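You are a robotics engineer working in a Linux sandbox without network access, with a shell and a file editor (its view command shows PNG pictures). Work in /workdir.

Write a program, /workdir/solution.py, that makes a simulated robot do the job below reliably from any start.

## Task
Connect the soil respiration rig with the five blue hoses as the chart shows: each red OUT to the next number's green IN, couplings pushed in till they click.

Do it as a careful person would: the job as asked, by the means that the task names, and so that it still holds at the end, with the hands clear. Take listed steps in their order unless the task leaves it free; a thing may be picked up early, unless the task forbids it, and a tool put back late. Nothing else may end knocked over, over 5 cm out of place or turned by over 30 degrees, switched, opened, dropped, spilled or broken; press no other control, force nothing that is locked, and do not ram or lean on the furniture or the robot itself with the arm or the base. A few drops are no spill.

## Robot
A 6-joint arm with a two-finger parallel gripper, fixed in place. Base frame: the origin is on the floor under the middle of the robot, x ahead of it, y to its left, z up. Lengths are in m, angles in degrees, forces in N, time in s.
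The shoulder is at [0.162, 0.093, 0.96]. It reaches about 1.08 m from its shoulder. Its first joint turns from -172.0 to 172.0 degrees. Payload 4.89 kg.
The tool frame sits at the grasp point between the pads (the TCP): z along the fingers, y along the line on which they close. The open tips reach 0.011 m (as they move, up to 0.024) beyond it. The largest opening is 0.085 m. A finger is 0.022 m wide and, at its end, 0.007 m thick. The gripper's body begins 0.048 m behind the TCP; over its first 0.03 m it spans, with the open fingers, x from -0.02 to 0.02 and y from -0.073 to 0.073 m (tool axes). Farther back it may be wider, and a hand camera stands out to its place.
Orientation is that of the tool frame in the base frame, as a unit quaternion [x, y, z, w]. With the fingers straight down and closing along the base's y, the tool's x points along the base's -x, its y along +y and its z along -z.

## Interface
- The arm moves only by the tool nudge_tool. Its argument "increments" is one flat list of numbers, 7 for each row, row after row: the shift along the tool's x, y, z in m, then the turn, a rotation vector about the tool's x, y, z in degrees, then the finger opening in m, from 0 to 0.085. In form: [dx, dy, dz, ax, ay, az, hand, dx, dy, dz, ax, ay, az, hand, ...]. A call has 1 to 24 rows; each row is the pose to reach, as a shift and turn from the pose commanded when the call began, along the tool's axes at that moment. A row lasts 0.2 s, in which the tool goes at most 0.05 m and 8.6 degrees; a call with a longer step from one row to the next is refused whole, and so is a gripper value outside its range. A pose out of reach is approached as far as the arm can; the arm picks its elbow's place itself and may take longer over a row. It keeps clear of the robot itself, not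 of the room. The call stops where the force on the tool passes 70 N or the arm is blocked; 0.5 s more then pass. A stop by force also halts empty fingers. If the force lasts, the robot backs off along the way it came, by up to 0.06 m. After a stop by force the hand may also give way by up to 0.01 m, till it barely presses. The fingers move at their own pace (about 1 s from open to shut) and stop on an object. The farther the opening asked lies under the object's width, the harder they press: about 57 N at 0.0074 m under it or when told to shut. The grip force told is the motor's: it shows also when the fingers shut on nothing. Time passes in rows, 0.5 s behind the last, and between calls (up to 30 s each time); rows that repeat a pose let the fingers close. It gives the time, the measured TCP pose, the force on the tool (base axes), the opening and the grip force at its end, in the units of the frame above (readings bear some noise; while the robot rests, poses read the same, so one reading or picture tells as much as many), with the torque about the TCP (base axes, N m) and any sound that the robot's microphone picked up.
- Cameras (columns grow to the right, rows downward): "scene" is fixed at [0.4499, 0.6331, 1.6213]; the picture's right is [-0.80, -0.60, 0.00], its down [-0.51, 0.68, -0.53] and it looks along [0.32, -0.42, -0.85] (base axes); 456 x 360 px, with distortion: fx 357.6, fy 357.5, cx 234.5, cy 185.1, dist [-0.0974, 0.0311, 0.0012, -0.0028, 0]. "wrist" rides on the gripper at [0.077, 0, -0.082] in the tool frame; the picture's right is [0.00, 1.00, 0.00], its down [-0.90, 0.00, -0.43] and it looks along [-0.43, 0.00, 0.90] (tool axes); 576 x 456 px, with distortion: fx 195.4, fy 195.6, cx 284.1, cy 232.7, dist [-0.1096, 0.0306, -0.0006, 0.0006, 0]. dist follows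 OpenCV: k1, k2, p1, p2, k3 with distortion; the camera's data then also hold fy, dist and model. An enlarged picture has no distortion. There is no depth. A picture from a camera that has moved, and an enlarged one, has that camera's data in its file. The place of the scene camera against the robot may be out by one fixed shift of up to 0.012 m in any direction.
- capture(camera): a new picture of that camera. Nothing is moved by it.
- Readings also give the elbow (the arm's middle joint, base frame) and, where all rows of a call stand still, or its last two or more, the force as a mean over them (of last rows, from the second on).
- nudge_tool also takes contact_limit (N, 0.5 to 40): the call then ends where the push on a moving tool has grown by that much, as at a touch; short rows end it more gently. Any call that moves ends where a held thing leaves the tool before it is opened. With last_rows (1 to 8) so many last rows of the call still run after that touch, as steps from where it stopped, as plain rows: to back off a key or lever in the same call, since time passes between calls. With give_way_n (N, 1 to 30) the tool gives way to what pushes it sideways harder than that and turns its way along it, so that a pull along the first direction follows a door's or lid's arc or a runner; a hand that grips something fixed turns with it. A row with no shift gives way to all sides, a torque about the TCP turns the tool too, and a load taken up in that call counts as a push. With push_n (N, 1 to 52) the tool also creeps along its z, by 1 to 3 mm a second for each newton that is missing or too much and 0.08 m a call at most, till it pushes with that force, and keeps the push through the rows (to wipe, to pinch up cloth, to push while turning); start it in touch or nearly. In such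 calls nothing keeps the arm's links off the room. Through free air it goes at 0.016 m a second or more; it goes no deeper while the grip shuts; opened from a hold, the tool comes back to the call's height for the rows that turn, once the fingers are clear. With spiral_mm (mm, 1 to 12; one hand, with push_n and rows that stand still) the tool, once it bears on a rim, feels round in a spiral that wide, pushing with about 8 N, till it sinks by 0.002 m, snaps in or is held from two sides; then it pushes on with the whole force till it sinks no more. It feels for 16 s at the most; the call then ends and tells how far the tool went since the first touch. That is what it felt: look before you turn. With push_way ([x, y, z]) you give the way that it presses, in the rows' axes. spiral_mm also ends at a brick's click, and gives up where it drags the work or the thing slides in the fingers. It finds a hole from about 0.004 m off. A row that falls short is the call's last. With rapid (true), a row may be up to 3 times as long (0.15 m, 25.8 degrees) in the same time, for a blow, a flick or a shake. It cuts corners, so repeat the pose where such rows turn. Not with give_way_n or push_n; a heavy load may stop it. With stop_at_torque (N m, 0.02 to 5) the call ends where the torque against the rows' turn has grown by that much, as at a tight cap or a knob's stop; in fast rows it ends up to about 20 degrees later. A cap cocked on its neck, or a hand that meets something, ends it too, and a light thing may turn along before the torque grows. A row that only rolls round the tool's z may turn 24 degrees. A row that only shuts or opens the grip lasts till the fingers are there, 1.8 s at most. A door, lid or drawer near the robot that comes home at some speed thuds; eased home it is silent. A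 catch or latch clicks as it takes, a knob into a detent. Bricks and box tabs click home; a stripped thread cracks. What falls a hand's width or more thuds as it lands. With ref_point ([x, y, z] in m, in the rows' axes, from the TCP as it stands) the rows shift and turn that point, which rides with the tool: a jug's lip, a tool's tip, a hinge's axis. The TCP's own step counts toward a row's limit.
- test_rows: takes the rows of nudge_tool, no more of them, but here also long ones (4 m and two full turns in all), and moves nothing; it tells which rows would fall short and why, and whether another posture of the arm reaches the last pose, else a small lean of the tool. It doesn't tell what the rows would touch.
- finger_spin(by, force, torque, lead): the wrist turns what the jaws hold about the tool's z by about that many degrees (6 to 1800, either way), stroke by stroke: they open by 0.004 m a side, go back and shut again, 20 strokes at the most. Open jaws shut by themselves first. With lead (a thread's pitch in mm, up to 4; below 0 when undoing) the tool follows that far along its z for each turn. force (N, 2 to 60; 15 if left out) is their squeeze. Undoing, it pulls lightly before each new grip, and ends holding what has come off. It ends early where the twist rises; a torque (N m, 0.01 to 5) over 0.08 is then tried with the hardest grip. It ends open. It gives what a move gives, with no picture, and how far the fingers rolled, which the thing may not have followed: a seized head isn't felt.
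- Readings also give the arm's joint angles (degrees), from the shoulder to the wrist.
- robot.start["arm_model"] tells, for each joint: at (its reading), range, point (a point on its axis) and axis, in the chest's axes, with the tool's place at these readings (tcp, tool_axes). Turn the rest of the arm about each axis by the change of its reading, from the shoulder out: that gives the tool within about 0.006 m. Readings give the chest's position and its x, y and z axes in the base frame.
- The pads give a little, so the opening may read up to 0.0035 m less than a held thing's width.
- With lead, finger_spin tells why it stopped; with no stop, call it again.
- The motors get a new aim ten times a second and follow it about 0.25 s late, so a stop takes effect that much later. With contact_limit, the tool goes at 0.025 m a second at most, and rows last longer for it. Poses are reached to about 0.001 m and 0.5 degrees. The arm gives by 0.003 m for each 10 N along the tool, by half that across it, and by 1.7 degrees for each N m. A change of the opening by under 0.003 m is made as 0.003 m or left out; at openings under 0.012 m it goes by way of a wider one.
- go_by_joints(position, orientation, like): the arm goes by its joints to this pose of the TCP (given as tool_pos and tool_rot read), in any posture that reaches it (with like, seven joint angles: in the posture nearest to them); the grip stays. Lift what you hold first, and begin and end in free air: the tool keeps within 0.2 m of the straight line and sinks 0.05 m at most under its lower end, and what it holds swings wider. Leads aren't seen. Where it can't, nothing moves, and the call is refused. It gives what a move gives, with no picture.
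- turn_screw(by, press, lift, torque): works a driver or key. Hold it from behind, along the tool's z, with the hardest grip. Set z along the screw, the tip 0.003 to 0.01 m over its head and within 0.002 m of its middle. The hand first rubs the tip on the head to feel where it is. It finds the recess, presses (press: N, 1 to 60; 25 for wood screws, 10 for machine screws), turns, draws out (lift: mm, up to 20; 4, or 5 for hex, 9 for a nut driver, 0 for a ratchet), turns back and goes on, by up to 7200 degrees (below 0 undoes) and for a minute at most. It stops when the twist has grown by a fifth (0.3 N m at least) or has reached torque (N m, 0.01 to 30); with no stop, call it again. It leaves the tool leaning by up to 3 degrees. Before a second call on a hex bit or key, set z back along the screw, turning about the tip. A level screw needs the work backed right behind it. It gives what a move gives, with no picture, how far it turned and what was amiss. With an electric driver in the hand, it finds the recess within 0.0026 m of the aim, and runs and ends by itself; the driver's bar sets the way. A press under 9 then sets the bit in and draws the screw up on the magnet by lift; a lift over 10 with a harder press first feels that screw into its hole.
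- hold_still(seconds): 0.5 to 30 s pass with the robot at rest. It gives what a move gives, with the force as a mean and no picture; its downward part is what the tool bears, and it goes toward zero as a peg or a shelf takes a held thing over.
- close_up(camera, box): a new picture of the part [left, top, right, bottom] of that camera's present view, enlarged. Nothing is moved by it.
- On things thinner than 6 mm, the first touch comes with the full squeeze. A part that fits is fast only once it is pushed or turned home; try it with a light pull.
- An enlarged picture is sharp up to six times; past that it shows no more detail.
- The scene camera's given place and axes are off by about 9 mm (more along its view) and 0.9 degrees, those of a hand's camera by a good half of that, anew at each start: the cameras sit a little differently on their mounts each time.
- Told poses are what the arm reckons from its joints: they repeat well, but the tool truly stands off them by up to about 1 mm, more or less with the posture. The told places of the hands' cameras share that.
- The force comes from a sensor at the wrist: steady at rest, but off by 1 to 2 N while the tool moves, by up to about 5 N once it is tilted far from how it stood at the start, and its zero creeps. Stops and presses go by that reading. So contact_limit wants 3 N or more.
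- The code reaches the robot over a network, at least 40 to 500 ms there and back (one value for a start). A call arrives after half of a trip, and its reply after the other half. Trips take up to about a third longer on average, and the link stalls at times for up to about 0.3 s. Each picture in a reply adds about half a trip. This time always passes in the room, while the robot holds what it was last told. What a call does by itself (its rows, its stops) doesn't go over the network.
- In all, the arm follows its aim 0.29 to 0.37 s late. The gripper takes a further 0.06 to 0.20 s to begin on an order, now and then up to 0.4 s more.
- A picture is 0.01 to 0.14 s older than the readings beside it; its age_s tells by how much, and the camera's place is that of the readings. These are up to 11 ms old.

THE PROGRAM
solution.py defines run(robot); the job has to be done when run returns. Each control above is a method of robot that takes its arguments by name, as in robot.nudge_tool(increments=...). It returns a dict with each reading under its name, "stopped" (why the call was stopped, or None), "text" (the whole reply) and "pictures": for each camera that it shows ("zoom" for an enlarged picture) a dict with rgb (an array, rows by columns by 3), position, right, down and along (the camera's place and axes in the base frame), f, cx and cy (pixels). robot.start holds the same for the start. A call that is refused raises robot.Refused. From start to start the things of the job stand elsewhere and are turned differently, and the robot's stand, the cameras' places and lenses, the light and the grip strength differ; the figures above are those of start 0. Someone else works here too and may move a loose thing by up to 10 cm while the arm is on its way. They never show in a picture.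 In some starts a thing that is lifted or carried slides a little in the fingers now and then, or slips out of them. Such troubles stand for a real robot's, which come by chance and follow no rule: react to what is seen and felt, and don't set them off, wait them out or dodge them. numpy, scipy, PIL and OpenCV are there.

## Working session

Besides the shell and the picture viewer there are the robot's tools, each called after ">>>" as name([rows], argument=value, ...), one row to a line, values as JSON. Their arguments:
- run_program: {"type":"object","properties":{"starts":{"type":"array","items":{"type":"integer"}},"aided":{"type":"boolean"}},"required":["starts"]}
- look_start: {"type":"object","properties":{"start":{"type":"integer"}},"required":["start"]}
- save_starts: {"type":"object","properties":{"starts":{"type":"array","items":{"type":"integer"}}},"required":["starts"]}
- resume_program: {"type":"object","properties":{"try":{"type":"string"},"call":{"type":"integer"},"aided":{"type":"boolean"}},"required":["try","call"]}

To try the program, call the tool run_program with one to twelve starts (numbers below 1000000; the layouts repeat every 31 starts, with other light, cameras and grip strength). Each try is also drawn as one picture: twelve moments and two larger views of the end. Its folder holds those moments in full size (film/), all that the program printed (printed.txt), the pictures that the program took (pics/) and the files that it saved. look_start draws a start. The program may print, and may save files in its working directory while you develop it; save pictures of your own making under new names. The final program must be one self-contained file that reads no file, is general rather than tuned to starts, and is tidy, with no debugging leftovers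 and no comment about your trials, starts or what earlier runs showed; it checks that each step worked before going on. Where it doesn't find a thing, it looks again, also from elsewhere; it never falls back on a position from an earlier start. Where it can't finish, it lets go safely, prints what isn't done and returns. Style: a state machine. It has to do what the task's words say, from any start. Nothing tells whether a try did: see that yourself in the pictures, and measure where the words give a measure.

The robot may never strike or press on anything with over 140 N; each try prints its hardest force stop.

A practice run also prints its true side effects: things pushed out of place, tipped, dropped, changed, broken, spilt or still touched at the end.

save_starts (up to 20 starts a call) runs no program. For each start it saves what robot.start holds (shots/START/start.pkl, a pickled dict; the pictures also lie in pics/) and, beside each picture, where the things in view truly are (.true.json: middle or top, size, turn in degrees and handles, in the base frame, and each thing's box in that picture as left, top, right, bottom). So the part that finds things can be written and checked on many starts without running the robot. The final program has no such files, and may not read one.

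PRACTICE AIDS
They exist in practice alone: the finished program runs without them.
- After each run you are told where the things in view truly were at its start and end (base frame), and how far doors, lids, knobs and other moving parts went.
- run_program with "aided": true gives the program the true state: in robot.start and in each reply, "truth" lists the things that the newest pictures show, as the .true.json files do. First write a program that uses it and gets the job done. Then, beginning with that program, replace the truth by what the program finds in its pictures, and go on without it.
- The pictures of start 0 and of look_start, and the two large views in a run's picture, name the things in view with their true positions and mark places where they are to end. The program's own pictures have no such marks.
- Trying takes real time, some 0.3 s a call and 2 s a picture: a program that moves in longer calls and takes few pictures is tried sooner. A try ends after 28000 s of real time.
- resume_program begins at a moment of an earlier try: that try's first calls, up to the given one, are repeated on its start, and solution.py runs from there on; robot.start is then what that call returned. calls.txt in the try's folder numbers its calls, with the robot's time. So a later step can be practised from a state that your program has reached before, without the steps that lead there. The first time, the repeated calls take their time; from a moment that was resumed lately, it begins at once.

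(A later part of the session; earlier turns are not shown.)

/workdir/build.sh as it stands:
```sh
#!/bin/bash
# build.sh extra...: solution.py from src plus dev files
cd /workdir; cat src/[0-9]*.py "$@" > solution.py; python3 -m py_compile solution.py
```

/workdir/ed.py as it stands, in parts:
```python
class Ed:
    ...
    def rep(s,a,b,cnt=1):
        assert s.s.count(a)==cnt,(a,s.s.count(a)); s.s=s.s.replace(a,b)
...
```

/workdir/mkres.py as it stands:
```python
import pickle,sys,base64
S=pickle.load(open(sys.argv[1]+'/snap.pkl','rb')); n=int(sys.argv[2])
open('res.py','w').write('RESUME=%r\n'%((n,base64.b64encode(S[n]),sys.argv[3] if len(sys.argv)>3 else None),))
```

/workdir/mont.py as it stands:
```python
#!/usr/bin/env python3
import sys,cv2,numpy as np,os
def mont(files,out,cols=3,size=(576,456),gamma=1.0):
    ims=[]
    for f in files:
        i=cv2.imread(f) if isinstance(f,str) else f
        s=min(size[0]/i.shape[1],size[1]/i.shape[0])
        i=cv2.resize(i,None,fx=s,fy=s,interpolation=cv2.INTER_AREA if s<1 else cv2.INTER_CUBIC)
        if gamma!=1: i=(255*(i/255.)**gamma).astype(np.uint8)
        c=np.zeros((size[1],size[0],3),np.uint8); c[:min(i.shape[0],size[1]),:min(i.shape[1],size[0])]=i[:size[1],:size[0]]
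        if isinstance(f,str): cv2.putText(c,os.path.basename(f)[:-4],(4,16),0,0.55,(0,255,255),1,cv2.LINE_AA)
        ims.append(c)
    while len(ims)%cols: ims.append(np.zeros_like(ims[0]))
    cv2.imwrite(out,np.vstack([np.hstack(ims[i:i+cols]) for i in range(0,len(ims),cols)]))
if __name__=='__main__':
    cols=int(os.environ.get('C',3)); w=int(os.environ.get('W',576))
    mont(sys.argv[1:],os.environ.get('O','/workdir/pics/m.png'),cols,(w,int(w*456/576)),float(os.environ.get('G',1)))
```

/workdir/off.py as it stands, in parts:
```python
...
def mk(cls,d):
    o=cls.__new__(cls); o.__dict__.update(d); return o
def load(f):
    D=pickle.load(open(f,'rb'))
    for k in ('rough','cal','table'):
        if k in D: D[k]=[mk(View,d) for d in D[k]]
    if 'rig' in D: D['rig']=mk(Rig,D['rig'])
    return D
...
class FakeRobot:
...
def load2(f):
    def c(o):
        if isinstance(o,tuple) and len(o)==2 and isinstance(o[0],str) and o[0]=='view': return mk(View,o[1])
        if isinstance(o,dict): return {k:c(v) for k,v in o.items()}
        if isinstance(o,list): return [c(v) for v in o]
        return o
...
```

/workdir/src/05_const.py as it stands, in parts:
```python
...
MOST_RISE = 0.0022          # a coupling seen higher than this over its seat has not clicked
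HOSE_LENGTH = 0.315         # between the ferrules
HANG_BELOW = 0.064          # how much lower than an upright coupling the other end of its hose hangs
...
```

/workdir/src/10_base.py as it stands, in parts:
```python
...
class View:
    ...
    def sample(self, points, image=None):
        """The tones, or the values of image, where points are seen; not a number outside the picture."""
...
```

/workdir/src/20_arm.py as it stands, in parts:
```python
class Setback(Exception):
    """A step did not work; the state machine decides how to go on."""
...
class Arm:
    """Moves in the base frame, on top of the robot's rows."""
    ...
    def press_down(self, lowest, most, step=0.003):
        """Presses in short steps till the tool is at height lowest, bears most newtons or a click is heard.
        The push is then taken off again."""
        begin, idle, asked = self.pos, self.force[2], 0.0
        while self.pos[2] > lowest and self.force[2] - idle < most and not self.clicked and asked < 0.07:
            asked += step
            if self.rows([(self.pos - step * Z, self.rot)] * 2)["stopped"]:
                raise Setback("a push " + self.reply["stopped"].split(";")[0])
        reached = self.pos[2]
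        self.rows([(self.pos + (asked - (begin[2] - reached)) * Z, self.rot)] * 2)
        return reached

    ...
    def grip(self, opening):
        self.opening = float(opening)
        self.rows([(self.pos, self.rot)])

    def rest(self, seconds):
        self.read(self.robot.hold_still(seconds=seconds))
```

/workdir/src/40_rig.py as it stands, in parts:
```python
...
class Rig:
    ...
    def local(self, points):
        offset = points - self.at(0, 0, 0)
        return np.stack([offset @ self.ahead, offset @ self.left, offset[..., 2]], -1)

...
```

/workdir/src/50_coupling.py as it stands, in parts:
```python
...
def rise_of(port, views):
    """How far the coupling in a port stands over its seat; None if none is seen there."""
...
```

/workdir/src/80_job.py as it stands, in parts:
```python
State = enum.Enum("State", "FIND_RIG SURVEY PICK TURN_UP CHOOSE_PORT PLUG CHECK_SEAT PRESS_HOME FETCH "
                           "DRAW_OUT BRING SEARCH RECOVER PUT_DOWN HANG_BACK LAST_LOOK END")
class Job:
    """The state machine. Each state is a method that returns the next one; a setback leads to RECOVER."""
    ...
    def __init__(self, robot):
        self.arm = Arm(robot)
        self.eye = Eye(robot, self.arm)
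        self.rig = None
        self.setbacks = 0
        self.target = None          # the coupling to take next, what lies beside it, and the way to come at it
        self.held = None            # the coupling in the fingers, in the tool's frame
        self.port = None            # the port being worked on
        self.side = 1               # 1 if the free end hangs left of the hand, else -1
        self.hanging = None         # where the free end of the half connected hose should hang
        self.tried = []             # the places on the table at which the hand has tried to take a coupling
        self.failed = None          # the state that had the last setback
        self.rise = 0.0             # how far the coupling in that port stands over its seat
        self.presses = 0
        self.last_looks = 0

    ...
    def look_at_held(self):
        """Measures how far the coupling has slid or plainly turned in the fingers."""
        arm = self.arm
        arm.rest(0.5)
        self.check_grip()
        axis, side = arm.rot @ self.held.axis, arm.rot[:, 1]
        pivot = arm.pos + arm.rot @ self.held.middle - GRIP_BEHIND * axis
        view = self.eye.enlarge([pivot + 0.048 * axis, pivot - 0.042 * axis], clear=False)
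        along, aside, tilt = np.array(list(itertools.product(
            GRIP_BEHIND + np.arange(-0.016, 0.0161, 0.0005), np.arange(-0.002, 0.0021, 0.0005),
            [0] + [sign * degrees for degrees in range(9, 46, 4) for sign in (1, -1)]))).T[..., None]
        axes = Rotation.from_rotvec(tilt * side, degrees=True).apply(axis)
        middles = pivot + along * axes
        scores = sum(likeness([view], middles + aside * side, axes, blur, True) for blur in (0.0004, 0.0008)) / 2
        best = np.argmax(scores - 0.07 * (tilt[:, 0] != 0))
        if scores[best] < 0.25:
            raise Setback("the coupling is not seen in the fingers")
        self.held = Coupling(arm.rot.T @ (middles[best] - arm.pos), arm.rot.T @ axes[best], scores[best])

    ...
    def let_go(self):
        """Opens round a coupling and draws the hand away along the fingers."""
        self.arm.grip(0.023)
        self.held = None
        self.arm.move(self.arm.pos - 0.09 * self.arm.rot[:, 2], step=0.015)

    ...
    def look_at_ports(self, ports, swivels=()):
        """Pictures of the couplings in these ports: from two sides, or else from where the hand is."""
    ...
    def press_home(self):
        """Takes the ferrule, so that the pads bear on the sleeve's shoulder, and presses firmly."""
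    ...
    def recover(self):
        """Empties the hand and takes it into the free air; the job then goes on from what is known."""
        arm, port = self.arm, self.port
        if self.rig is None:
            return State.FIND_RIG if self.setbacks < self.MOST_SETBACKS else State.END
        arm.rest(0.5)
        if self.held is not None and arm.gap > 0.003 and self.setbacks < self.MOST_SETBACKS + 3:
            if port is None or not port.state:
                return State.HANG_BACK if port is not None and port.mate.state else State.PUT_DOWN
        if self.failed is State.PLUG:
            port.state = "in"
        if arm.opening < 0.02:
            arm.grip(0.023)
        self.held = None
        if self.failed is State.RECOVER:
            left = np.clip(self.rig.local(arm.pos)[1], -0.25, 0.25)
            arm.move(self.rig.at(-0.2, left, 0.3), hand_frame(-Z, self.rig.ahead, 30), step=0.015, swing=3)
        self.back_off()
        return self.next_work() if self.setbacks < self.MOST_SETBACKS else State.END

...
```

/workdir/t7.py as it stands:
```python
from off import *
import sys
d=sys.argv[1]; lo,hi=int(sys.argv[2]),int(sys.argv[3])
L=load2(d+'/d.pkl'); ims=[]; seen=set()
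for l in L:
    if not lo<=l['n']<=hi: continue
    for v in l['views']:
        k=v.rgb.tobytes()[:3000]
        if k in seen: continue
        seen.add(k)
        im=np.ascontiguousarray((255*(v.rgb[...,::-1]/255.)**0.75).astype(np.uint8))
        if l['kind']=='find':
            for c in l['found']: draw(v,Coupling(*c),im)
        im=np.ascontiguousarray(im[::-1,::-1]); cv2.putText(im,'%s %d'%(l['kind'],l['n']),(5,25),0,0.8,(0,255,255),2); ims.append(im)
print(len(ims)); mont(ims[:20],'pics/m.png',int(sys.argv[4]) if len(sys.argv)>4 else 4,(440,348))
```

```bash
cd /workdir; grep -h "press 46\|press 52\|rise" runs/030_start13/log.txt | tr '\n' ';' | sed 's/  */ /g'; echo; echo; grep -h "press 46\|press 52\|rise\|PRESS" runs/030_start19/log.txt | tr '\n' ';' | sed 's/  */ /g'; echo; echo; grep -n -B4 -A8 "held thing left" runs/030_start16/log.txt | cut -c1-140; for s in 13 14 15 16 18 19; do echo "== $s"; grep -h "free end" runs/030_start$s/log.txt | tr -d '\n'; echo; grep -h "wiggle" runs/030_start$s/log.txt | grep -c False;  grep -h "grasp room" runs/030_start$s/log.txt | awk '{printf "%s ",$3}'; echo;  grep -h "  held" runs/030_start$s/log.txt | sed 's/.*held \([0-9.]*\).*lean \([0-9]*\).*t0\/\([0-9]*\)/\1:\2:\3/' | tr '\n' ' '; echo;  grep -h "  close" runs/030_start$s/log.txt | awk '{printf "%s ",$2}'; echo; done
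```

```text
 press 46 1.7 click left [-1. -3. 2.]; rise 1 IN 2 0.3 [0.859]; press 46 3.6 click left [ 2. -1. 3.]; rise 1 OUT 1 -0.2 [0.859]; press 46 3.2 click left [-2. -3. -1.]; rise 1 OUT 5 -0.5 [0.86]; press 46 3.0 click left [ 4. -2. 4.]; rise 1 IN 6 -0.5 [0.859]; press 46 2.4 click left [-3. -1. 3.]; rise 1 IN 3 0.0 [0.859]; press 46 2.9 click left [ 5. -1. 1.]; rise 1 OUT 2 0.0 [0.859]; press 46 1.8 click left [-2. -5. 2.]; rise 1 OUT 4 -0.2 [0.859]; press 46 3.1 click left [ 1. -2. 1.]; rise 1 IN 5 0.0 [0.859]; press 46 4.3 click left [-2. -4. -0.]; rise 1 OUT 3 1.3 [0.86]; press 46 4.8 click left [ 1. -5. 1.]; rise 1 IN 4 0.0 [0.859]; rise 2 OUT 3 1.0 [0.86]; rise 2 IN 3 -0.2 [0.859]; rise 2 IN 4 0.3 [0.859]; rise 2 OUT 4 -0.2 [0.859]; rise 2 OUT 5 1.3 [0.86]; rise 2 IN 5 0.0 [0.859]; rise 2 IN 6 -0.2 [0.859]; rise 2 OUT 1 -0.2 [0.859]; rise 2 IN 2 0.0 [0.859]; rise 2 OUT 2 0.0 [0.859];

 press 46 -0.9 left [ 5. -1. 1.]; rise 2 OUT 5 4.0 [0.863];PRESS_HOME call 111 t 158; press 52 9.3 click left [ 2. -0. 1.]; rise 1 OUT 5 1.0 [0.859]; press 46 3.1 click left [-2. 2. 1.]; rise 1 IN 6 0.0 [0.859]; press 46 -1.6 left [ 1. -0. 3.]; rise 2 OUT 4 4.0 [0.863];PRESS_HOME call 256 t 367; press 52 7.8 click left [ 1. -1. 0.]; rise 1 OUT 4 1.3 [0.859]; press 46 3.3 click left [-0. 0. 1.]; rise 1 IN 5 -0.2 [0.859]; press 46 -0.8 left [3. 2. 2.]; rise 2 IN 2 4.0 [0.863];PRESS_HOME call 404 t 580; press 52 7.5 click left [ 2. 1. -0.]; rise 1 IN 2 -0.2 [0.859]; press 46 2.4 click left [ 3. -2. 2.]; rise 1 OUT 1 0.0 [0.859]; press 46 3.7 click left [-1. 1. -0.]; rise 1 IN 3 0.3 [0.859]; press 46 3.0 click left [4. 1. 0.]; rise 1 OUT 2 0.0 [0.859]; press 46 -0.5 left [ 3. -0. 1.]; rise 2 OUT 3 4.0 [0.863];PRESS_HOME call 678 t 987; press 52 9.1 click left [ 2. -1. 3.]; rise 1 OUT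 3 0.3 [0.859]; press 46 4.4 click left [ 0. 1. -1.]; rise 1 IN 4 0.0 [0.859]; rise 2 OUT 5 0.0 [0.859]; rise 2 IN 5 -0.2 [0.859]; rise 2 IN 6 -0.2 [0.859]; rise 2 OUT 3 0.0 [0.859]; rise 2 IN 3 0.3 [0.859]; rise 2 IN 4 0.0 [0.859]; rise 2 OUT 4 0.3 [0.859]; rise 2 OUT 1 0.3 [0.859]; rise 2 IN 2 0.5 [0.859]; rise 2 OUT 2 0.3 [0.859];

116-SURVEY call 537 t 912
117-  table 2 burden [-8, -8]
118-PICK call 550 t 930
119-  close 0.46 [0.695 0.367 0.748] [1.7 0.7 0. ] t90/90
120:PICK: the arm stopped in row 7: the held thing left the tool
121-RECOVER call 563 t 961
122-SURVEY call 566 t 966
123-  table 2 burden [-8, -8]
124-PICK call 579 t 985
125-  close 0.46 [0.711 0.296 0.748] [ 1.   0.6 -0.2] t90/90
126-TURN_UP call 592 t 1016
127-  held 0.44 moved [-0. -0.  0.] lean 55 err [ 0.8 -0.7 -0.2] t0/2
128-CHOOSE_PORT call 598 t 1032
== 13
  free end [  9.  54. -62.] 0.55  free end [  9. -53. -64.] 0.39  free end [  6.  59. -67.] 0.38  free end [ 26. -53. -68.] 0.46  free end [  5. -53. -62.] 0.46
0
8.4 8.4 9.0 9.0 5.3 5.3 6.9 6.9 4.2 4.2 
0.59:55:1 0.40:55:1 0.44:45:2 0.55:55:2 0.40:55:1 0.48:45:3 0.48:55:3 0.47:55:3 0.43:45:3 0.53:55:2 0.44:55:2 0.44:45:3 0.51:55:2 0.51:55:1 0.43:45:1 
0.48 0.76 0.47 0.55 0.48 0.64 0.48 0.61 0.47 0.57 
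== 14
  free end [ 12.  57. -68.] 0.34  free end [ 11.  52. -63.] 0.50  free end [  4. -59. -67.] 0.39  free end [ 15.  53. -66.] 0.45  free end [  1. -58. -66.] 0.35
0
10.0 10.0 4.5 4.5 12.3 12.3 6.6 6.6 11.8 11.8 
0.49:55:0 0.41:55:1 0.41:45:3 0.51:55:1 0.44:55:1 0.38:45:2 0.55:55:3 0.39:55:2 0.49:45:2 0.51:55:2 0.45:55:2 0.36:45:3 0.49:55:2 0.46:55:2 0.46:45:2 
0.47 0.56 0.47 0.60 0.46 0.59 0.46 0.59 0.46 0.65 
== 15
  free end [  3. -58. -67.] 0.38  free end [ -0. -57. -67.] 0.37  free end [  3. -58. -67.] 0.44  free end [ 11.  54. -65.] 0.37  free end [  6. -56. -65.] 0.54
0
7.1 7.1 10.6 10.6 10.7 10.7 3.5 3.5 6.8 6.8 
0.60:55:1 0.46:55:1 0.51:45:3 0.53:55:2 0.41:55:1 0.49:45:4 0.52:55:1 0.44:55:1 0.46:45:2 0.55:55:0 0.42:55:0 0.41:45:2 0.54:55:0 0.48:55:0 0.45:45:2 
0.49 0.62 0.48 0.52 0.48 0.61 0.47 0.69 0.47 0.64 
== 16
  free end [  9. -54. -65.] 0.37  free end [  4.  56. -66.] 0.38  free end [  4.  56. -65.] 0.43  free end [  4.  57. -66.] 0.50  free end [  9. -53. -63.] 0.56
0
3.8 3.8 10.2 10.2 7.3 7.3 8.6 8.6 2.7 2.7 
0.54:55:1 0.34:55:1 0.42:45:3 0.49:55:1 0.29:55:1 0.39:45:3 0.46:55:1 0.44:55:1 0.47:45:2 0.50:55:1 0.44:55:1 0.41:45:2 0.44:55:2 0.40:55:1 0.45:45:1 
0.47 0.58 0.47 0.71 0.47 0.62 0.46 0.64 0.46 0.46 0.69 
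== 18
  free end [  5. -56. -65.] 0.55  free end [  2. -60. -69.] 0.38  free end [  2.  54. -64.] 0.36  free end [  2.  62. -66.] 0.40  free end [  3. -58. -68.] 0.37
0
7.9 7.9 10.6 10.6 13.2 13.2 4.4 4.4 2.7 2.7 
0.56:55:1 0.40:55:1 0.38:45:3 0.52:55:2 0.46:55:2 0.41:45:4 0.52:55:1 0.41:55:1 0.40:45:4 0.54:55:2 0.42:55:1 0.35:45:2 0.51:55:2 0.48:55:2 0.36:45:4 
0.47 0.59 0.47 0.62 0.47 0.72 0.48 0.63 0.47 0.57 
== 19
  free end [  3. -55. -65.] 0.54  free end [ -1. -59. -69.] 0.42  free end [  3.  58. -70.] 0.39  free end [ -8.  54. -63.] 0.55  free end [ -1. -56. -65.] 0.39
0
8.8 8.8 11.7 11.7 10.0 10.0 9.8 9.8 3.2 3.2 
0.52:55:1 0.41:55:1 0.49:45:0 0.48:55:3 0.40:55:3 0.40:45:3 0.43:55:3 0.43:55:3 0.40:45:4 0.38:66:1 0.40:66:1 0.42:45:3 0.50:55:2 0.50:55:2 0.40:45:2 
0.47 0.59 0.48 0.64 0.48 0.39 0.44 0.62 0.47 0.55 
```

```bash
cd /workdir && grep -n "LAST_LOOK" runs/030_start13/log.txt && N=$(grep "LAST_LOOK" runs/030_start13/log.txt | awk '{print $3}') && python3 mkres.py runs/030_start13 $N && cat > x1.py <<'EOF'
def _ll(job):
    arm=job.arm
    rows=arm.rows
    def rr(*a,**k):
        r=rows(*a,**k)
        if arm.opening==0: print('   z %.4f'%arm.pos[2],arm.force.round(1),r.get('heard'))
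        return r
    arm.rows=rr
    for name in ('OUT 5','OUT 3','IN 4'):
        job.port=[p for p in job.rig.ports if p.name==name][0]; job.rise=0.001; job.presses=0
        rise_of(job.port,job.look_at_ports([job.port],(15,-15)))
        job.press_home()
        rise_of(job.port,job.look_at_ports([job.port],(15,-15)))
    print([ (t['centre']) for t in SPY.truth if t['name']=='hose coupling'])
    return State.END
Job.last_look=_ll
EOF
./build.sh dev.py res.py x1.py; echo $N
```

```text
143:LAST_LOOK call 644 t 1185
644
```

>>> resume_program(try="030_start13", call=644, aided=true)

```text
start 13: the program ran to its end; ended at 1344 s after 92 calls; force stops 0; side effects: none; picture: runs/031_start13/film.png
truly, at the start (base frame, m): air hose middle [0.687, 0.494, 0.744]; hose coupling middle [0.791, 0.484, 0.748], turned -116.0 degrees; hose coupling middle [0.76, 0.419, 0.748], turned -116.0 degrees; air hose middle [0.67, 0.266, 0.747]; hose coupling middle [0.763, 0.301, 0.748], turned -87.0 degrees; hose coupling middle [0.768, 0.27, 0.749], turned -70.0 degrees; air hose middle [0.695, 0.185, 0.744]; hose coupling middle [0.795, 0.154, 0.748], turned -127.0 degrees; hose coupling middle [0.752, 0.097, 0.748], turned -127.0 degrees; air hose middle [0.712, 0.028, 0.744]; hose coupling middle [0.817, 0.019, 0.748], turned -115.0 degrees; hose coupling middle [0.786, -0.047, 0.748], turned -115.0 degrees; air hose middle [0.621, -0.164, 0.744]; hose coupling middle [0.688, -0.084, 0.748], turned -60.0 degrees; hose coupling middle [0.725, -0.146, 0.748], turned -60.0 degrees
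truly, at the end (base frame, m): air hose middle [0.916, 0.25, 0.955]; hose coupling middle [0.91, 0.189, 0.859], turned 138.0 degrees; hose coupling middle [0.91, 0.307, 0.859], turned 116.0 degrees; air hose middle [0.914, 0.012, 0.955]; hose coupling middle [0.91, -0.047, 0.859], turned 80.0 degrees; hose coupling middle [0.91, 0.071, 0.859], turned 68.0 degrees; air hose middle [0.912, 0.169, 0.955]; hose coupling middle [0.91, 0.111, 0.859], turned 45.0 degrees; hose coupling middle [0.91, 0.229, 0.859], turned 69.0 degrees; air hose middle [0.914, -0.068, 0.955]; hose coupling middle [0.91, -0.125, 0.859], turned 52.0 degrees; hose coupling middle [0.91, -0.007, 0.859], turned 53.0 degrees; air hose middle [0.914, 0.388, 0.957]; hose coupling middle [0.91, 0.347, 0.859], turned 127.0 degrees; hose coupling middle [0.91, 0.425, 0.859], turned 129.0 degrees; soil respiration rig middle [0.93, 0.15, 0.793], turned -90.0 degrees
spirals 0 presses 3 home 10
```

```bash
cd /workdir && cut -c1-420 $(ls -d runs/03*_start13 | tail -1)/log.txt
```

```text
  rise 2 OUT 5 1.3 [0.86]
PRESS_HOME call 650 t 1194
   z 0.8989 [ 0.3 -2.9 -0.4] None
   z 0.8989 [-1.2 -2.7  4.8] None
   z 0.8988 [-0.4 -2.9  9.2] None
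   z 0.8987 [-0.4 -2.8 14.5] None
   z 0.8976 [-2.5 -3.8 18.6] None
   z 0.8975 [-3.2 -3.9 23.8] None
   z 0.8974 [-3.2 -4.1 28.7] None
   z 0.8970 [-3.  -4.4 33.8] None
   z 0.8968 [-3.2 -4.  38.4] None
   z 0.8953 [-2.8 -4.2 40.3] None
   z 0.8949 [-3.  -4.2 44.5] None
   z 0.8949 [-2.9 -4.1 49.9] None
   z 0.8948 [-2.8 -4.2 53.2] None
   z 0.8954 [-0.8 -4.4  2.4] None
  press 52 9.7  left [-1. -4.  2.]
  rise 2 OUT 5 0.0 [0.859]
  rise 2 OUT 3 1.5 [0.86]
PRESS_HOME call 680 t 1246
   z 0.8993 [ 0.8 -3.6  0.2] None
   z 0.8992 [ 0.5 -3.7  5.5] None
   z 0.8993 [ 0.8 -3.8 10.4] None
   z 0.8992 [ 0.2 -3.4 15.1] None
   z 0.8979 [ 0.7 -3.4 17.5] None
   z 0.8978 [ 0.7 -3.5 22.9] None
   z 0.8977 [ 0.6 -3.2 27.3] None
   z 0.8976 [ 0.6 -3.4 32.1] None
   z 0.8975 [ 0.4 -3.5 36.6] None
   z 0.8963 [ 0.6 -3.5 39.9] None
   z 0.8950 [ 0.7 -3.3 43.1] None
   z 0.8949 [ 1.7 -5.3 46.7] None
   z 0.8948 [ 1.6 -5.4 51.3] None
   z 0.8947 [ 1.6 -5.6 56.3] None
   z 0.8959 [ 0.5 -5.   2.6] None
  press 52 9.6  left [ 0. -5.  3.]
  rise 2 OUT 3 0.3 [0.859]
  rise 2 IN 4 0.5 [0.859]
PRESS_HOME call 711 t 1300
   z 0.8993 [ 0.9 -2.5  0.1] None
   z 0.8993 [ 0.2 -2.5  4.9] None
   z 0.8992 [ 0.  -2.3 10.1] None
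   z 0.8991 [-2.  -3.2 15.5] None
   z 0.8983 [-1.7 -3.7 20.1] None
   z 0.8982 [-1.7 -3.6 24.2] None
   z 0.8980 [ 0.7 -2.7 29.3] None
   z 0.8978 [ 1.6 -2.6 34. ] None
   z 0.8977 [ 0.9 -2.5 38.1] None
   z 0.8954 [ 0.5 -2.5 39.4] None
   z 0.8950 [ 1.8 -4.4 42.7] None
   z 0.8949 [ 1.5 -4.5 48. ] None
   z 0.8947 [ 1.4 -4.3 52.9] None
   z 0.8956 [ 0.4 -3.8  2.6] None
  press 52 9.6  left [ 0. -4.  3.]
  rise 2 IN 4 0.0 [0.859]
[[0.91, 0.189, 0.859], [0.91, 0.307, 0.859], [0.91, -0.047, 0.859], [0.91, 0.071, 0.859], [0.91, 0.111, 0.859], [0.91, 0.229, 0.859], [0.91, -0.125, 0.859], [0.91, -0.007, 0.859], [0.91, 0.347, 0.859], [0.91, 0.425, 0.859]]
```

```bash
cd /workdir && cat > e1.py <<'EOF'
from ed import Ed
with Ed('src/20_arm.py') as e:
    e.rep('''        """Presses in short steps till the tool is at height lowest, bears most newtons or a click is heard.
        The push is then taken off again."""''','''        """Presses in short steps till the tool is at height lowest or bears most newtons; after a click, less
        will do. The push is then taken off again. Gives the height that was reached."""''')
    e.rep('''        while self.pos[2] > lowest and self.force[2] - idle < most and not self.clicked and asked < 0.07:
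''','''        while self.pos[2] > lowest and self.force[2] - idle < most and asked < 0.07:
''')
    e.rep('''                raise Setback("a push " + self.reply["stopped"].split(";")[0])
''','''                raise Setback("a push " + self.reply["stopped"].split(";")[0])
            if self.clicked:
                most = min(most, SEATING_PUSH)
''')
with Ed('src/05_const.py') as e:
    e.rep('''HOSE_LENGTH =''','''SEATING_PUSH = 28           # in N; takes up the play that is left after the click
HOSE_LENGTH =''')
with Ed('src/80_job.py') as e:
    e.rep('''        if arm.opening < 0.02:
            arm.grip(0.023)
''','''        if arm.opening < 0.02:
            self.let_go()
''')
    e.rep('''        self.arm.grip(0.023)
        self.held = None
''','''        self.held = None
        self.arm.grip(0.023)
''')
    e.rep("scores[best] < 0.25","scores[best] < 0.2")
EOF
python3 e1.py && cat > x2.py <<'EOF'
# forced drops
import random
PLAN={}; COUNT=collections.Counter()
def phase(job,name):
    if not PLAN:
        r=random.Random(int(abs(job.rig.middle[0]*1e7))); ks=r.sample(range(5),3)
        PLAN.update({k:r.choice(PHASES) for k in ks}); PLAN[9]=None; print('plan: ',PLAN)
    k=sum(a.state=='home' and b.state=='home' for a,b in job.rig.links)
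    if PLAN.get(k)==name:
        PLAN[k]=None; job.arm.grip(0.03); job.arm.rest(1.0); job.arm.grip(0.0); raise Setback('forced drop '+name)
PHASES='ABCDDEFF'
_mv=Arm.move
def mv(arm,*a,**k):
    _mv(arm,*a,**k)
    import sys
    f=sys._getframe(1); n=f.f_code.co_name
    if n=='turn_up': COUNT[id(f),SPY.n//8]+=1; phase(JOB,'A' if k.get('swing')==4 else 'B' if k.get('swing')==6 else 'C')
    if n=='plug' and k.get('swing')==4: phase(JOB,'F' if JOB.port.mate.state else 'D')
    if n=='bring' and k.get('swing')==4: phase(JOB,'E')
Arm.move=mv
EOF
./build.sh dev.py x2.py
```

```text
(no output)
```

>>> run_program(starts=[35,40,45,49], aided=true)

```text
start 35: the program ran to its end; ended at 1332 s after 801 calls; force stops 0; side effects: none; picture: runs/032_start35/film.png
truly, at the start (base frame, m): air hose middle [0.518, 0.404, 0.744]; hose coupling middle [0.582, 0.488, 0.748], turned -57.0 degrees; hose coupling middle [0.62, 0.427, 0.748], turned -57.0 degrees; air hose middle [0.582, 0.271, 0.744]; hose coupling middle [0.643, 0.356, 0.748], turned -56.0 degrees; hose coupling middle [0.684, 0.296, 0.748], turned -56.0 degrees; air hose middle [0.627, 0.172, 0.744]; hose coupling middle [0.717, 0.227, 0.748], turned -79.0 degrees; hose coupling middle [0.731, 0.156, 0.748], turned -79.0 degrees; air hose middle [0.606, 0.055, 0.744]; hose coupling middle [0.704, 0.093, 0.748], turned -89.0 degrees; hose coupling middle [0.705, 0.021, 0.748], turned -89.0 degrees; air hose middle [0.577, -0.072, 0.744]; hose coupling middle [0.676, -0.036, 0.748], turned -90.0 degrees; hose coupling middle [0.676, -0.108, 0.748], turned -90.0 degrees; soil respiration rig middle [0.83, 0.2, 0.793], turned -90.0 degrees
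truly, at the end (base frame, m): air hose middle [0.814, 0.219, 0.955]; hose coupling middle [0.81, 0.161, 0.859], turned 41.0 degrees; hose coupling middle [0.81, 0.279, 0.859], turned 53.0 degrees; air hose middle [0.813, 0.3, 0.955]; hose coupling middle [0.81, 0.239, 0.859], turned 111.0 degrees; hose coupling middle [0.81, 0.357, 0.859], turned 132.0 degrees; air hose middle [0.807, 0.063, 0.955]; hose coupling middle [0.81, 0.121, 0.859], turned -132.0 degrees; hose coupling middle [0.81, 0.003, 0.859], turned -121.0 degrees; air hose middle [0.815, -0.018, 0.955]; hose coupling middle [0.81, -0.075, 0.859], turned 74.0 degrees; hose coupling middle [0.81, 0.043, 0.859], turned 49.0 degrees; air hose middle [0.814, 0.437, 0.957]; hose coupling middle [0.81, 0.397, 0.859], turned 119.0 degrees; soil respiration rig middle [0.83, 0.2, 0.793], turned -90.0 degrees; hose chart middle [1.061, 0.159, 0.873], turned -92.0 degrees
plan:  {4: 'F', 2: 'D', 1: 'B', 9: None}
  heard thud call 192
TURN_UP: forced drop B
  heard thud call 358
PLUG: forced drop D
CHECK_SEAT: no coupling stands in OUT 4
PLUG: forced drop F
spirals 2 presses 0 home 10

start 40: the program ran to its end; ended at 1913 s after 1108 calls; force stops 0; side effects: none; picture: runs/032_start40/film.png
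truly, at the start (base frame, m): air hose middle [0.646, 0.435, 0.744]; hose coupling middle [0.751, 0.438, 0.748], turned -108.0 degrees; hose coupling middle [0.729, 0.37, 0.748], turned -108.0 degrees; air hose middle [0.729, 0.218, 0.744]; hose coupling middle [0.821, 0.268, 0.748], turned -82.0 degrees; hose coupling middle [0.831, 0.197, 0.748], turned -82.0 degrees; air hose middle [0.715, 0.1, 0.744]; hose coupling middle [0.807, 0.15, 0.748], turned -82.0 degrees; hose coupling middle [0.818, 0.079, 0.748], turned -82.0 degrees; air hose middle [0.709, -0.011, 0.744]; hose coupling middle [0.812, 0.007, 0.748], turned -100.0 degrees; hose coupling middle [0.8, -0.064, 0.748], turned -100.0 degrees; air hose middle [0.676, -0.11, 0.744]; hose coupling middle [0.781, -0.116, 0.748], turned -113.0 degrees; hose coupling middle [0.753, -0.182, 0.748], turned -113.0 degrees
truly, at the end (base frame, m): air hose middle [0.914, -0.118, 0.955]; hose coupling middle [0.91, -0.175, 0.859], turned 62.0 degrees; hose coupling middle [0.91, -0.058, 0.859], turned 49.0 degrees; air hose middle [0.915, -0.041, 0.955]; hose coupling middle [0.91, -0.097, 0.859], turned 59.0 degrees; hose coupling middle [0.91, 0.02, 0.859], turned 34.0 degrees; air hose middle [0.914, 0.337, 0.957]; hose coupling middle [0.91, 0.297, 0.859], turned 126.0 degrees; hose coupling middle [0.91, 0.375, 0.859], turned 130.0 degrees; air hose middle [0.832, -0.085, 0.752]; hose coupling middle [0.737, -0.13, 0.748], turned 94.0 degrees; hose coupling middle [0.731, -0.051, 0.748], turned 92.0 degrees; air hose middle [0.915, 0.117, 0.955]; hose coupling middle [0.91, 0.061, 0.859], turned 52.0 degrees; hose coupling middle [0.91, 0.178, 0.859], turned 44.0 degrees; soil respiration rig middle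 [0.93, 0.1, 0.793], turned -90.0 degrees
plan:  {4: 'D', 1: 'F', 2: 'B', 9: None}
PLUG: forced drop F
  heard thud call 349
TURN_UP: forced drop B
PICK: the coupling is no longer where it was
PICK: the coupling is no longer where it was
PICK: the coupling is no longer where it was
PICK: the coupling is no longer where it was
PICK: the coupling is no longer where it was
PICK: the coupling is no longer where it was
PICK: the coupling is no longer where it was
PICK: the coupling is no longer where it was
spirals 4 presses 0 home 8

start 45: the program ran to its end; ended at 1342 s after 762 calls; force stops 0; side effects: none; picture: runs/032_start45/film.png
truly, at the start (base frame, m): air hose middle [0.527, 0.348, 0.744]; hose coupling middle [0.63, 0.367, 0.748], turned -99.0 degrees; hose coupling middle [0.618, 0.296, 0.748], turned -99.0 degrees; air hose middle [0.528, 0.21, 0.744]; hose coupling middle [0.633, 0.215, 0.748], turned -107.0 degrees; hose coupling middle [0.612, 0.147, 0.748], turned -106.0 degrees; air hose middle [0.595, 0.124, 0.744]; hose coupling middle [0.691, 0.165, 0.748], turned -86.0 degrees; hose coupling middle [0.695, 0.094, 0.748], turned -86.0 degrees; air hose middle [0.617, 0.014, 0.744]; hose coupling middle [0.714, 0.053, 0.748], turned -88.0 degrees; hose coupling middle [0.717, -0.019, 0.748], turned -88.0 degrees; air hose middle [0.525, -0.082, 0.744]; hose coupling middle [0.63, -0.07, 0.748], turned -103.0 degrees; hose coupling middle [0.613, -0.14, 0.748], turned -103.0 degrees; soil respiration rig middle [0.83, 0.15, 0.793], turned -90.0 degrees
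truly, at the end (base frame, m): air hose middle [0.814, 0.388, 0.957]; hose coupling middle [0.81, 0.347, 0.859], turned 129.0 degrees; hose coupling middle [0.81, 0.425, 0.859], turned 131.0 degrees; air hose middle [0.812, 0.168, 0.955]; hose coupling middle [0.81, 0.111, 0.859], turned 58.0 degrees; hose coupling middle [0.81, 0.229, 0.859], turned 60.0 degrees; air hose middle [0.814, 0.011, 0.955]; hose coupling middle [0.81, -0.047, 0.859], turned 68.0 degrees; hose coupling middle [0.81, 0.071, 0.859], turned 52.0 degrees; air hose middle [0.814, -0.068, 0.955]; hose coupling middle [0.81, -0.125, 0.859], turned 58.0 degrees; hose coupling middle [0.81, -0.007, 0.859], turned 45.0 degrees; air hose middle [0.815, 0.249, 0.955]; hose coupling middle [0.81, 0.189, 0.859], turned 122.0 degrees; hose coupling middle [0.81, 0.307, 0.859], turned 130.0 degrees; soil respiration rig middle [0.83, 0.15, 0.793], turned -90.0 degrees
plan:  {3: 'A', 1: 'F', 2: 'C', 9: None}
PLUG: forced drop F
  heard thud call 344
TURN_UP: forced drop C
  heard thud call 494
TURN_UP: forced drop A
spirals 2 presses 0 home 10

start 49: the program ran to its end; ended at 1573 s after 1007 calls; force stops 0; side effects: none; picture: runs/032_start49/film.png
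truly, at the start (base frame, m): air hose middle [0.649, 0.441, 0.744]; hose coupling middle [0.754, 0.436, 0.748], turned -113.0 degrees; hose coupling middle [0.726, 0.37, 0.748], turned -113.0 degrees; air hose middle [0.678, 0.296, 0.744]; hose coupling middle [0.783, 0.293, 0.748], turned -112.0 degrees; hose coupling middle [0.756, 0.226, 0.748], turned -112.0 degrees; air hose middle [0.735, 0.178, 0.744]; hose coupling middle [0.836, 0.214, 0.748], turned -94.0 degrees; hose coupling middle [0.831, 0.142, 0.748], turned -94.0 degrees; air hose middle [0.679, -0.069, 0.744]; hose coupling middle [0.732, 0.021, 0.748], turned -50.0 degrees; hose coupling middle [0.778, -0.034, 0.748], turned -50.0 degrees; air hose middle [0.699, -0.18, 0.744]; hose coupling middle [0.785, -0.12, 0.748], turned -75.0 degrees; hose coupling middle [0.804, -0.19, 0.748], turned -75.0 degrees
truly, at the end (base frame, m): air hose middle [0.841, 0.37, 0.753]; hose coupling middle [0.75, 0.333, 0.748], turned 93.0 degrees; hose coupling middle [0.745, 0.356, 0.748], turned 117.0 degrees; air hose middle [0.913, 0.01, 0.955]; hose coupling middle [0.91, -0.047, 0.859], turned 48.0 degrees; hose coupling middle [0.91, 0.071, 0.859], turned 49.0 degrees; air hose middle [0.894, 0.264, 0.915]; hose coupling middle [0.911, 0.191, 0.866], turned 118.0 degrees; hose coupling middle [0.893, 0.255, 0.794], turned 114.0 degrees; air hose middle [0.911, -0.071, 0.954]; hose coupling middle [0.91, -0.124, 0.859], turned 20.0 degrees; hose coupling middle [0.91, -0.007, 0.859], turned 48.0 degrees; air hose middle [0.914, 0.388, 0.957]; hose coupling middle [0.91, 0.347, 0.859], turned 131.0 degrees; hose coupling middle [0.91, 0.425, 0.859], turned 116.0 degrees; soil respiration rig middle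 [0.93, 0.15, 0.793], turned -90.0 degrees
plan:  {1: 'B', 0: 'E', 4: 'B', 9: None}
BRING: forced drop E
  heard thud call 219
TURN_UP: forced drop B
CHECK_SEAT: no coupling stands in IN 3
PICK: the coupling is no longer where it was
PICK: the coupling is no longer where it was
PICK: the coupling is no longer where it was
PICK: the coupling is no longer where it was
PICK: the coupling is out of reach
PICK: the coupling is no longer where it was
PICK: the coupling is out of reach
spirals 2 presses 0 home 6
```

```bash
cd /workdir; grep -n -A32 "forced drop B" runs/032_start40/log.txt | cut -c1-120 | head -40; echo ......; grep -n -B22 -A16 "no coupling stands" runs/032_start49/log.txt | cut -c1-120
```

```text
77:TURN_UP: forced drop B
78-RECOVER call 351 t 537
79-SURVEY call 354 t 542
80-  table 7 burden [1, 0, -8, -8, 0, 4, 2]
81-PICK call 366 t 553
82-  close 0.46 [0.832 0.195 0.749] [ 0.9 -1.8  1.1] t92/90
83-TURN_UP call 379 t 586
84-  held 0.42 moved [-0.4  0.  -0.3] lean 55 err [-1.1 -0.2  1. ] t0/3
85-CHOOSE_PORT call 385 t 601
86-  free end [ -2. -61. -72.] 0.36
87-PLUG call 394 t 614
88-  held 0.33 moved [ 0. -0.  0.] lean 55 err [-1.  -0.3  0.6] t0/3
89-  press 15 5.5  left [-1.  0.  4.]
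90-  spiral [-0.003, 0.0036, -0.0063]  it sank and bears again, or call 410
91-  press 24 -0.2  left [-2. -0.  5.]
92-  wiggle True [-7.   7.3  1.7]
93-  press 46 2.3 click left [ 1. -0.  7.]
94-CHECK_SEAT call 427 t 663
95-  rise 1 OUT 4 0.3 [0.859]
96-FETCH call 428 t 663
97-  grasp room 15.8 cost 1.0 belly [ 0.83 -0.52  0.19] open 0.036
98-BRING call 434 t 671
99-  grasp room 15.8 cost 1.0 belly [ 0.83 -0.52  0.19] open 0.036
100-  close 0.59 [ 0.861 -0.007  0.793] [ 0.7 -0.7  0.5] t15/17
101-PLUG call 449 t 696
102-  held 0.42 moved [0. 0. 0.] lean 45 err [1.2 0.9 0.3] t0/2
103-  press 15 6.1  left [-0.  0.  2.]
104-  spiral [0.0015, 0.0017, -0.0038]  it sank and bears again, or call 465
105-  press 24 -0.7  left [1. 0. 4.]
106-  wiggle True [-6.2  6.4  1.5]
107-  press 46 3.5 click left [-3.  2.  6.]
108-CHECK_SEAT call 484 t 751
109-  rise 1 IN 5 0.0 [0.859]
......
71-  press 15 -0.1  left [-3.  3. -1.]
72-  wiggle True [-7.6  4.6 -1.3]
73-  press 46 1.4 click left [-1.  0.  1.]
74-CHECK_SEAT call 348 t 472
75-  rise 1 OUT 1 0.5 [0.859]
76-SURVEY call 349 t 472
77-  table 7 burden [6, 2, -8, 6, -8, 2, 1]
78-PICK call 362 t 483
79-  close 0.46 [0.838 0.213 0.747] [ 1.7 -1.3 -0.6] t91/90
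80-TURN_UP call 376 t 516
81-  held 0.45 moved [-1.2 -0.  -0.9] lean 55 err [ 1.9 -0.   0.6] t0/3
82-CHOOSE_PORT call 382 t 530
83-  free end [ 16.  63. -69.] 0.39
84-PLUG call 390 t 542
85-  held 0.46 moved [ 0. -0.  0.] lean 55 err [ 1.1 -0.7  0.1] t0/3
86-  press 15 5.9  left [-1.  2.  0.]
87-  spiral [0.0028, 0.0053, -0.0053]  call 405
88-  press 24 -0.1  left [-6.  6.  8.]
89-  wiggle True [-7.8  6.   0.4]
90-  press 46 -0.6  left [-11.   4.  10.]
91-CHECK_SEAT call 428 t 602
92-  rise 2 IN 3 None [0.866]
93:CHECK_SEAT: no coupling stands in IN 3
94-RECOVER call 433 t 607
95-SURVEY call 435 t 610
96-  table 6 burden [4, 5, 5, 3, 0, 2]
97-PICK call 447 t 619
98-PICK: the coupling is no longer where it was
99-RECOVER call 455 t 641
100-SURVEY call 457 t 644
101-  table 6 burden [8, 8, 6, 6, 0, 2]
102-PICK call 470 t 658
103-PICK: the coupling is no longer where it was
104-RECOVER call 478 t 680
105-SURVEY call 480 t 684
106-  table 6 burden [3, 7, 7, 3, 1, 2]
107-PICK call 492 t 693
108-PICK: the coupling is no longer where it was
109-RECOVER call 500 t 716
```

```bash
cd /workdir && python3 t7.py runs/032_start49 425 456 4 && cp pics/m.png pics/m1.png && grep -n -B8 -A3 -m3 "no longer" runs/032_start40/log.txt | cut -c1-100 | head -24; grep -v "^  \|RECOVER\|SURVEY\|PICK call" runs/032_start40/log.txt | tail -32 | cut -c1-80 | uniq -c
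```

```text
12
135-CHECK_SEAT call 610 t 939
136-  rise 1 IN 4 0.3 [0.859]
137-SURVEY call 611 t 939
138-  table 3 burden [0, 0, 0]
139-SEARCH call 624 t 953
140-  grasp room 30.3 cost 0.0 belly [ 1.    0.04 -0.01] open 0.036
141-PICK call 630 t 972
142-  grasp room 30.3 cost 0.0 belly [ 1.    0.04 -0.01] open 0.036
143:PICK: the coupling is no longer where it was
144-RECOVER call 638 t 992
145-SURVEY call 640 t 994
146-  table 2 burden [-1, 1]
147-SEARCH call 652 t 1006
148-  grasp room 31.3 cost 0.0 belly [ 1.   -0.01 -0.07] open 0.036
149-PICK call 659 t 1026
150-  grasp room 31.3 cost 0.0 belly [ 1.   -0.01 -0.07] open 0.036
151:PICK: the coupling is no longer where it was
152-RECOVER call 667 t 1042
153-SURVEY call 669 t 1045
154-  table 4 burden [1, 0, 3, 2]
155-PICK call 681 t 1058
156:PICK: the coupling is no longer where it was
157-RECOVER call 689 t 1081
158-SURVEY call 691 t 1085
      1 SEARCH call 652 t 1006
      2 PICK: the coupling is no longer where it was
      1 SEARCH call 704 t 1100
      1 PICK: the coupling is no longer where it was
      1 SEARCH call 733 t 1162
      1 PICK: the coupling is no longer where it was
      1 SEARCH call 761 t 1221
      1 PICK: the coupling is no longer where it was
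      1 SEARCH call 790 t 1272
      1 PICK: the coupling is no longer where it was
      1 SEARCH call 818 t 1321
      2 PICK: the coupling is no longer where it was
      1 SEARCH call 870 t 1426
      1 PICK: the coupling is no longer where it was
      1 SEARCH call 899 t 1489
      1 PICK: the coupling is no longer where it was
      1 SEARCH call 927 t 1548
      1 PICK: the coupling is no longer where it was
      1 SEARCH call 956 t 1612
      1 PICK: the coupling is no longer where it was
      1 SEARCH call 984 t 1673
      1 PICK: the coupling is no longer where it was
      1 SEARCH call 1013 t 1726
      1 PICK: the coupling is no longer where it was
      1 SEARCH call 1041 t 1777
      1 PICK: the coupling is no longer where it was
      1 PICK: the coupling is out of reach
      1 SEARCH call 1091 t 1864
      1 PICK: the coupling is no longer where it was
      1 Not done: OUT 2 to IN 3.
```

View /workdir/pics/m1.png

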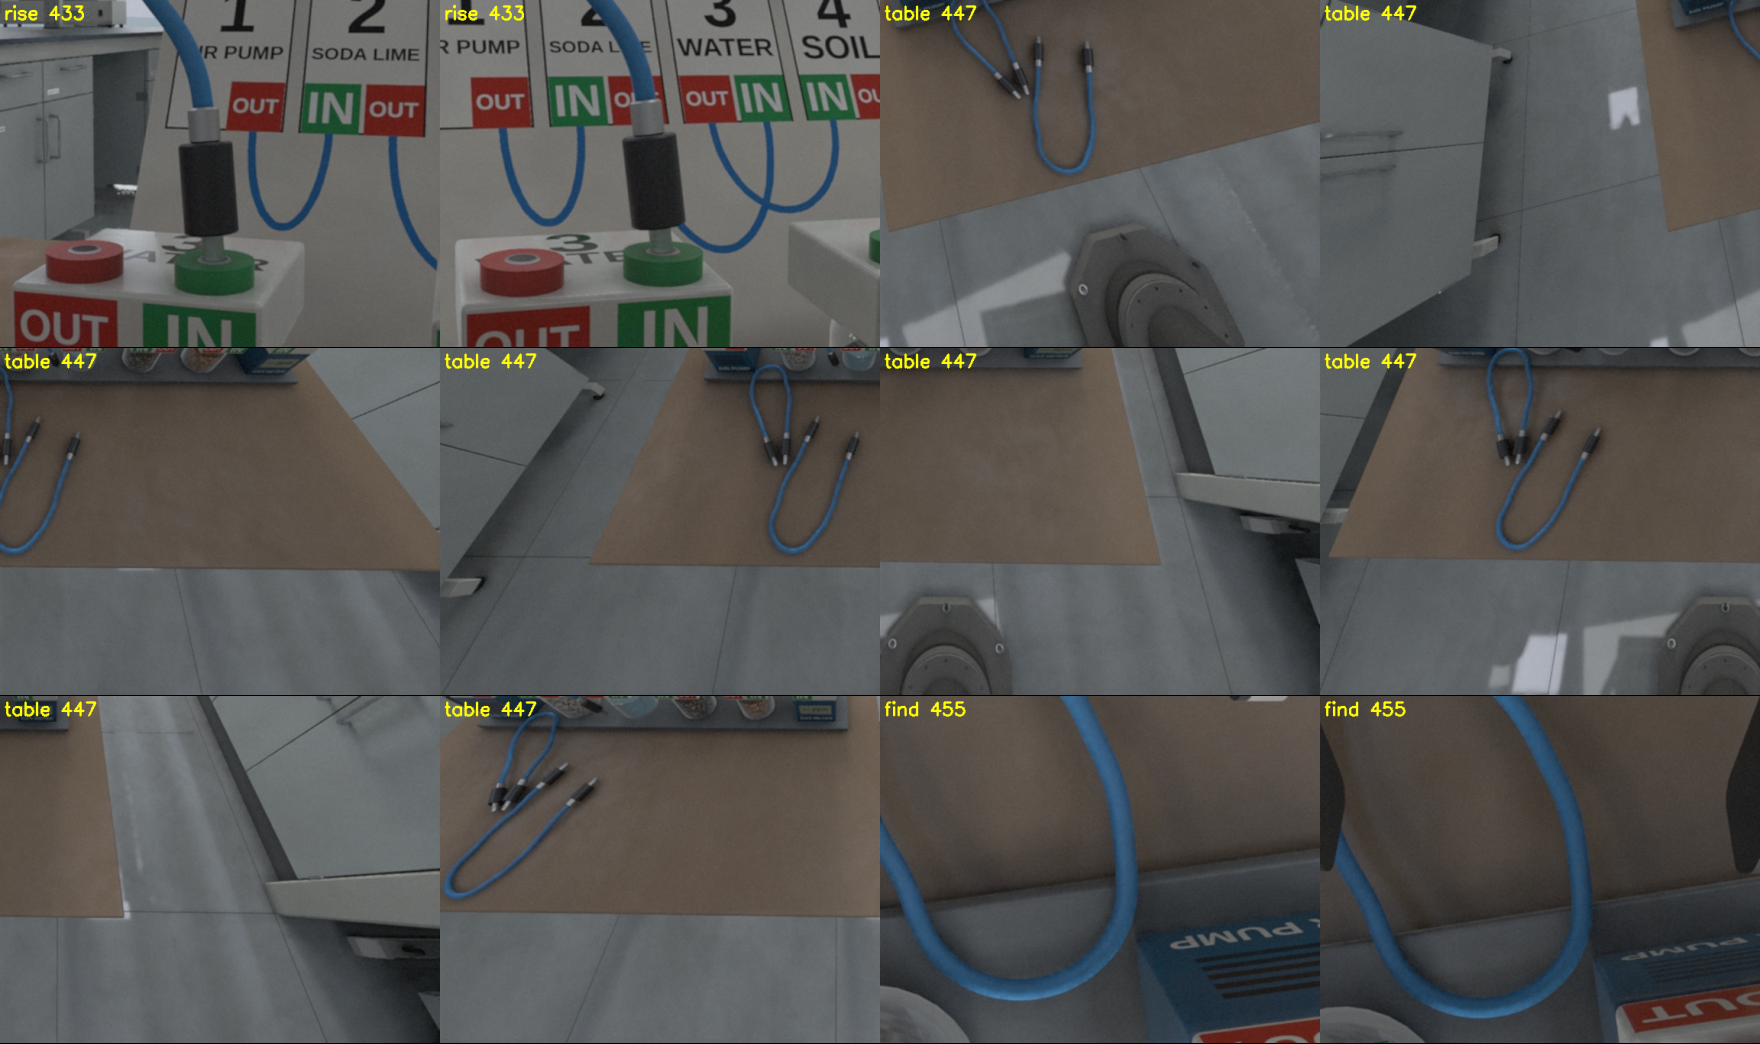

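```bash
cd /workdir && cat > t12.py <<'EOF'
from off import *
import sys,re
for d in sorted(glob.glob('runs/026*')+glob.glob('runs/029*')+glob.glob('runs/030*')+glob.glob('runs/032*')):
    L=pickle.load(open(d+'/d.pkl','rb')); out=[]
    for l in L:
        if l['kind']=='table':
            rig=mk(Rig,l['rig'])
            out.append(str(len(l['couplings']))+':'+','.join('%d@%d'%(c[2]*100,rig.local(c[0])[0]*100) for c in l['couplings'] if c[2]<0.33))
    print(d[5:],' '.join(out[:9]))
L=pickle.load(open('runs/032_start40/d.pkl','rb'))
for l in L:
    if l['kind']=='find' and 624<=l['n']<=632: print(l['n'],[(rig.local(c[0]).round(2).tolist(),round(c[2],2)) for c in l['found'] if abs(c[0][2]-0.859)>0.004])
L=load2('runs/032_start40/d.pkl')
l=[l for l in L if l['kind']=='table' and l['n']==624][0]
print(l['couplings'])
EOF
python3 t12.py
```

```text
026_start0 10: 8: 6: 4: 2: 2:
026_start1 10: 8: 6: 5:15@-17 5:17@-14 2:
026_start2 10: 8: 6: 4: 3:15@-11
026_start3 10: 9:15@-14 6: 5:15@-14 2:
026_start5 10: 8: 6: 4: 2:
026_start6 10: 10:16@-15,15@-9 8:16@-15,15@-9 6:16@-9,15@-15 4:16@-9,15@-11
029_start11 10: 9:15@-14 6: 4: 2:
029_start12 10: 8: 6: 6: 4: 2:
029_start4 10: 8: 6: 4: 2:
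029_start7 10: 9:15@-9 6: 4: 2:
029_start8 10: 8: 6: 4: 2:
029_start9 10: 8: 6: 4: 2:
030_start13 10: 8: 6: 4: 2:
030_start14 10: 8: 6: 4: 2:
030_start15 10: 8: 7:15@-11 5:15@-11 2:
030_start16 10: 9:15@-11 6: 4: 2: 2:
030_start18 10: 8: 6: 4: 2:
030_start19 10: 8: 7:15@-22 5:16@-20 2:
032_start35 10: 8: 9:15@-3 6: 7:30@-4,15@-4 4: 2:
032_start40 10: 9:16@-14 6: 7:21@-17,16@-18 6:21@-17,18@-16,15@-14 3:15@-15 2: 4:15@-15,15@-3 2:
032_start45 10: 8: 6: 6: 4: 4: 2:
032_start49 10: 9:32@-8,15@-12 10:28@-16,17@-15,17@-4 7:28@-16,17@-4 6:27@-16,18@-15,16@-4 6:28@-16,19@-15,16@-4 6:27@-16,18@-15,17@-4 6:27@-16,17@-4,17@-15 4:28@-16,18@-15,17@-4
624 [([-0.17, -0.28, 0.01], 0.47), ([-0.18, -0.2, 0.01], 0.46), ([-0.16, -0.27, 0.01], 0.15)]
630 [([-0.05, -0.14, 0.14], 0.35), ([-0.05, -0.24, 0.14], 0.33), ([0.06, -0.21, 0.09], 0.26)]
630 [([-0.01, -0.32, 0.13], 0.24)]
630 [([-0.01, -0.14, 0.12], 0.35), ([-0.01, -0.22, 0.13], 0.27), ([-0.01, -0.25, 0.13], 0.27), ([-0.02, -0.15, 0.13], 0.25)]
[(array([ 0.7372, -0.1319,  0.7484]), array([-0.9979, -0.0641, -0.    ]), 0.4659382317377683), (array([ 0.7315, -0.0529,  0.7486]), array([-0.9991, -0.0374, -0.0196]), 0.4555084163915365), (array([ 0.7518, -0.1195,  0.7464]), array([-0.9548,  0.2867, -0.0787]), 0.1535127738160506)]
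```

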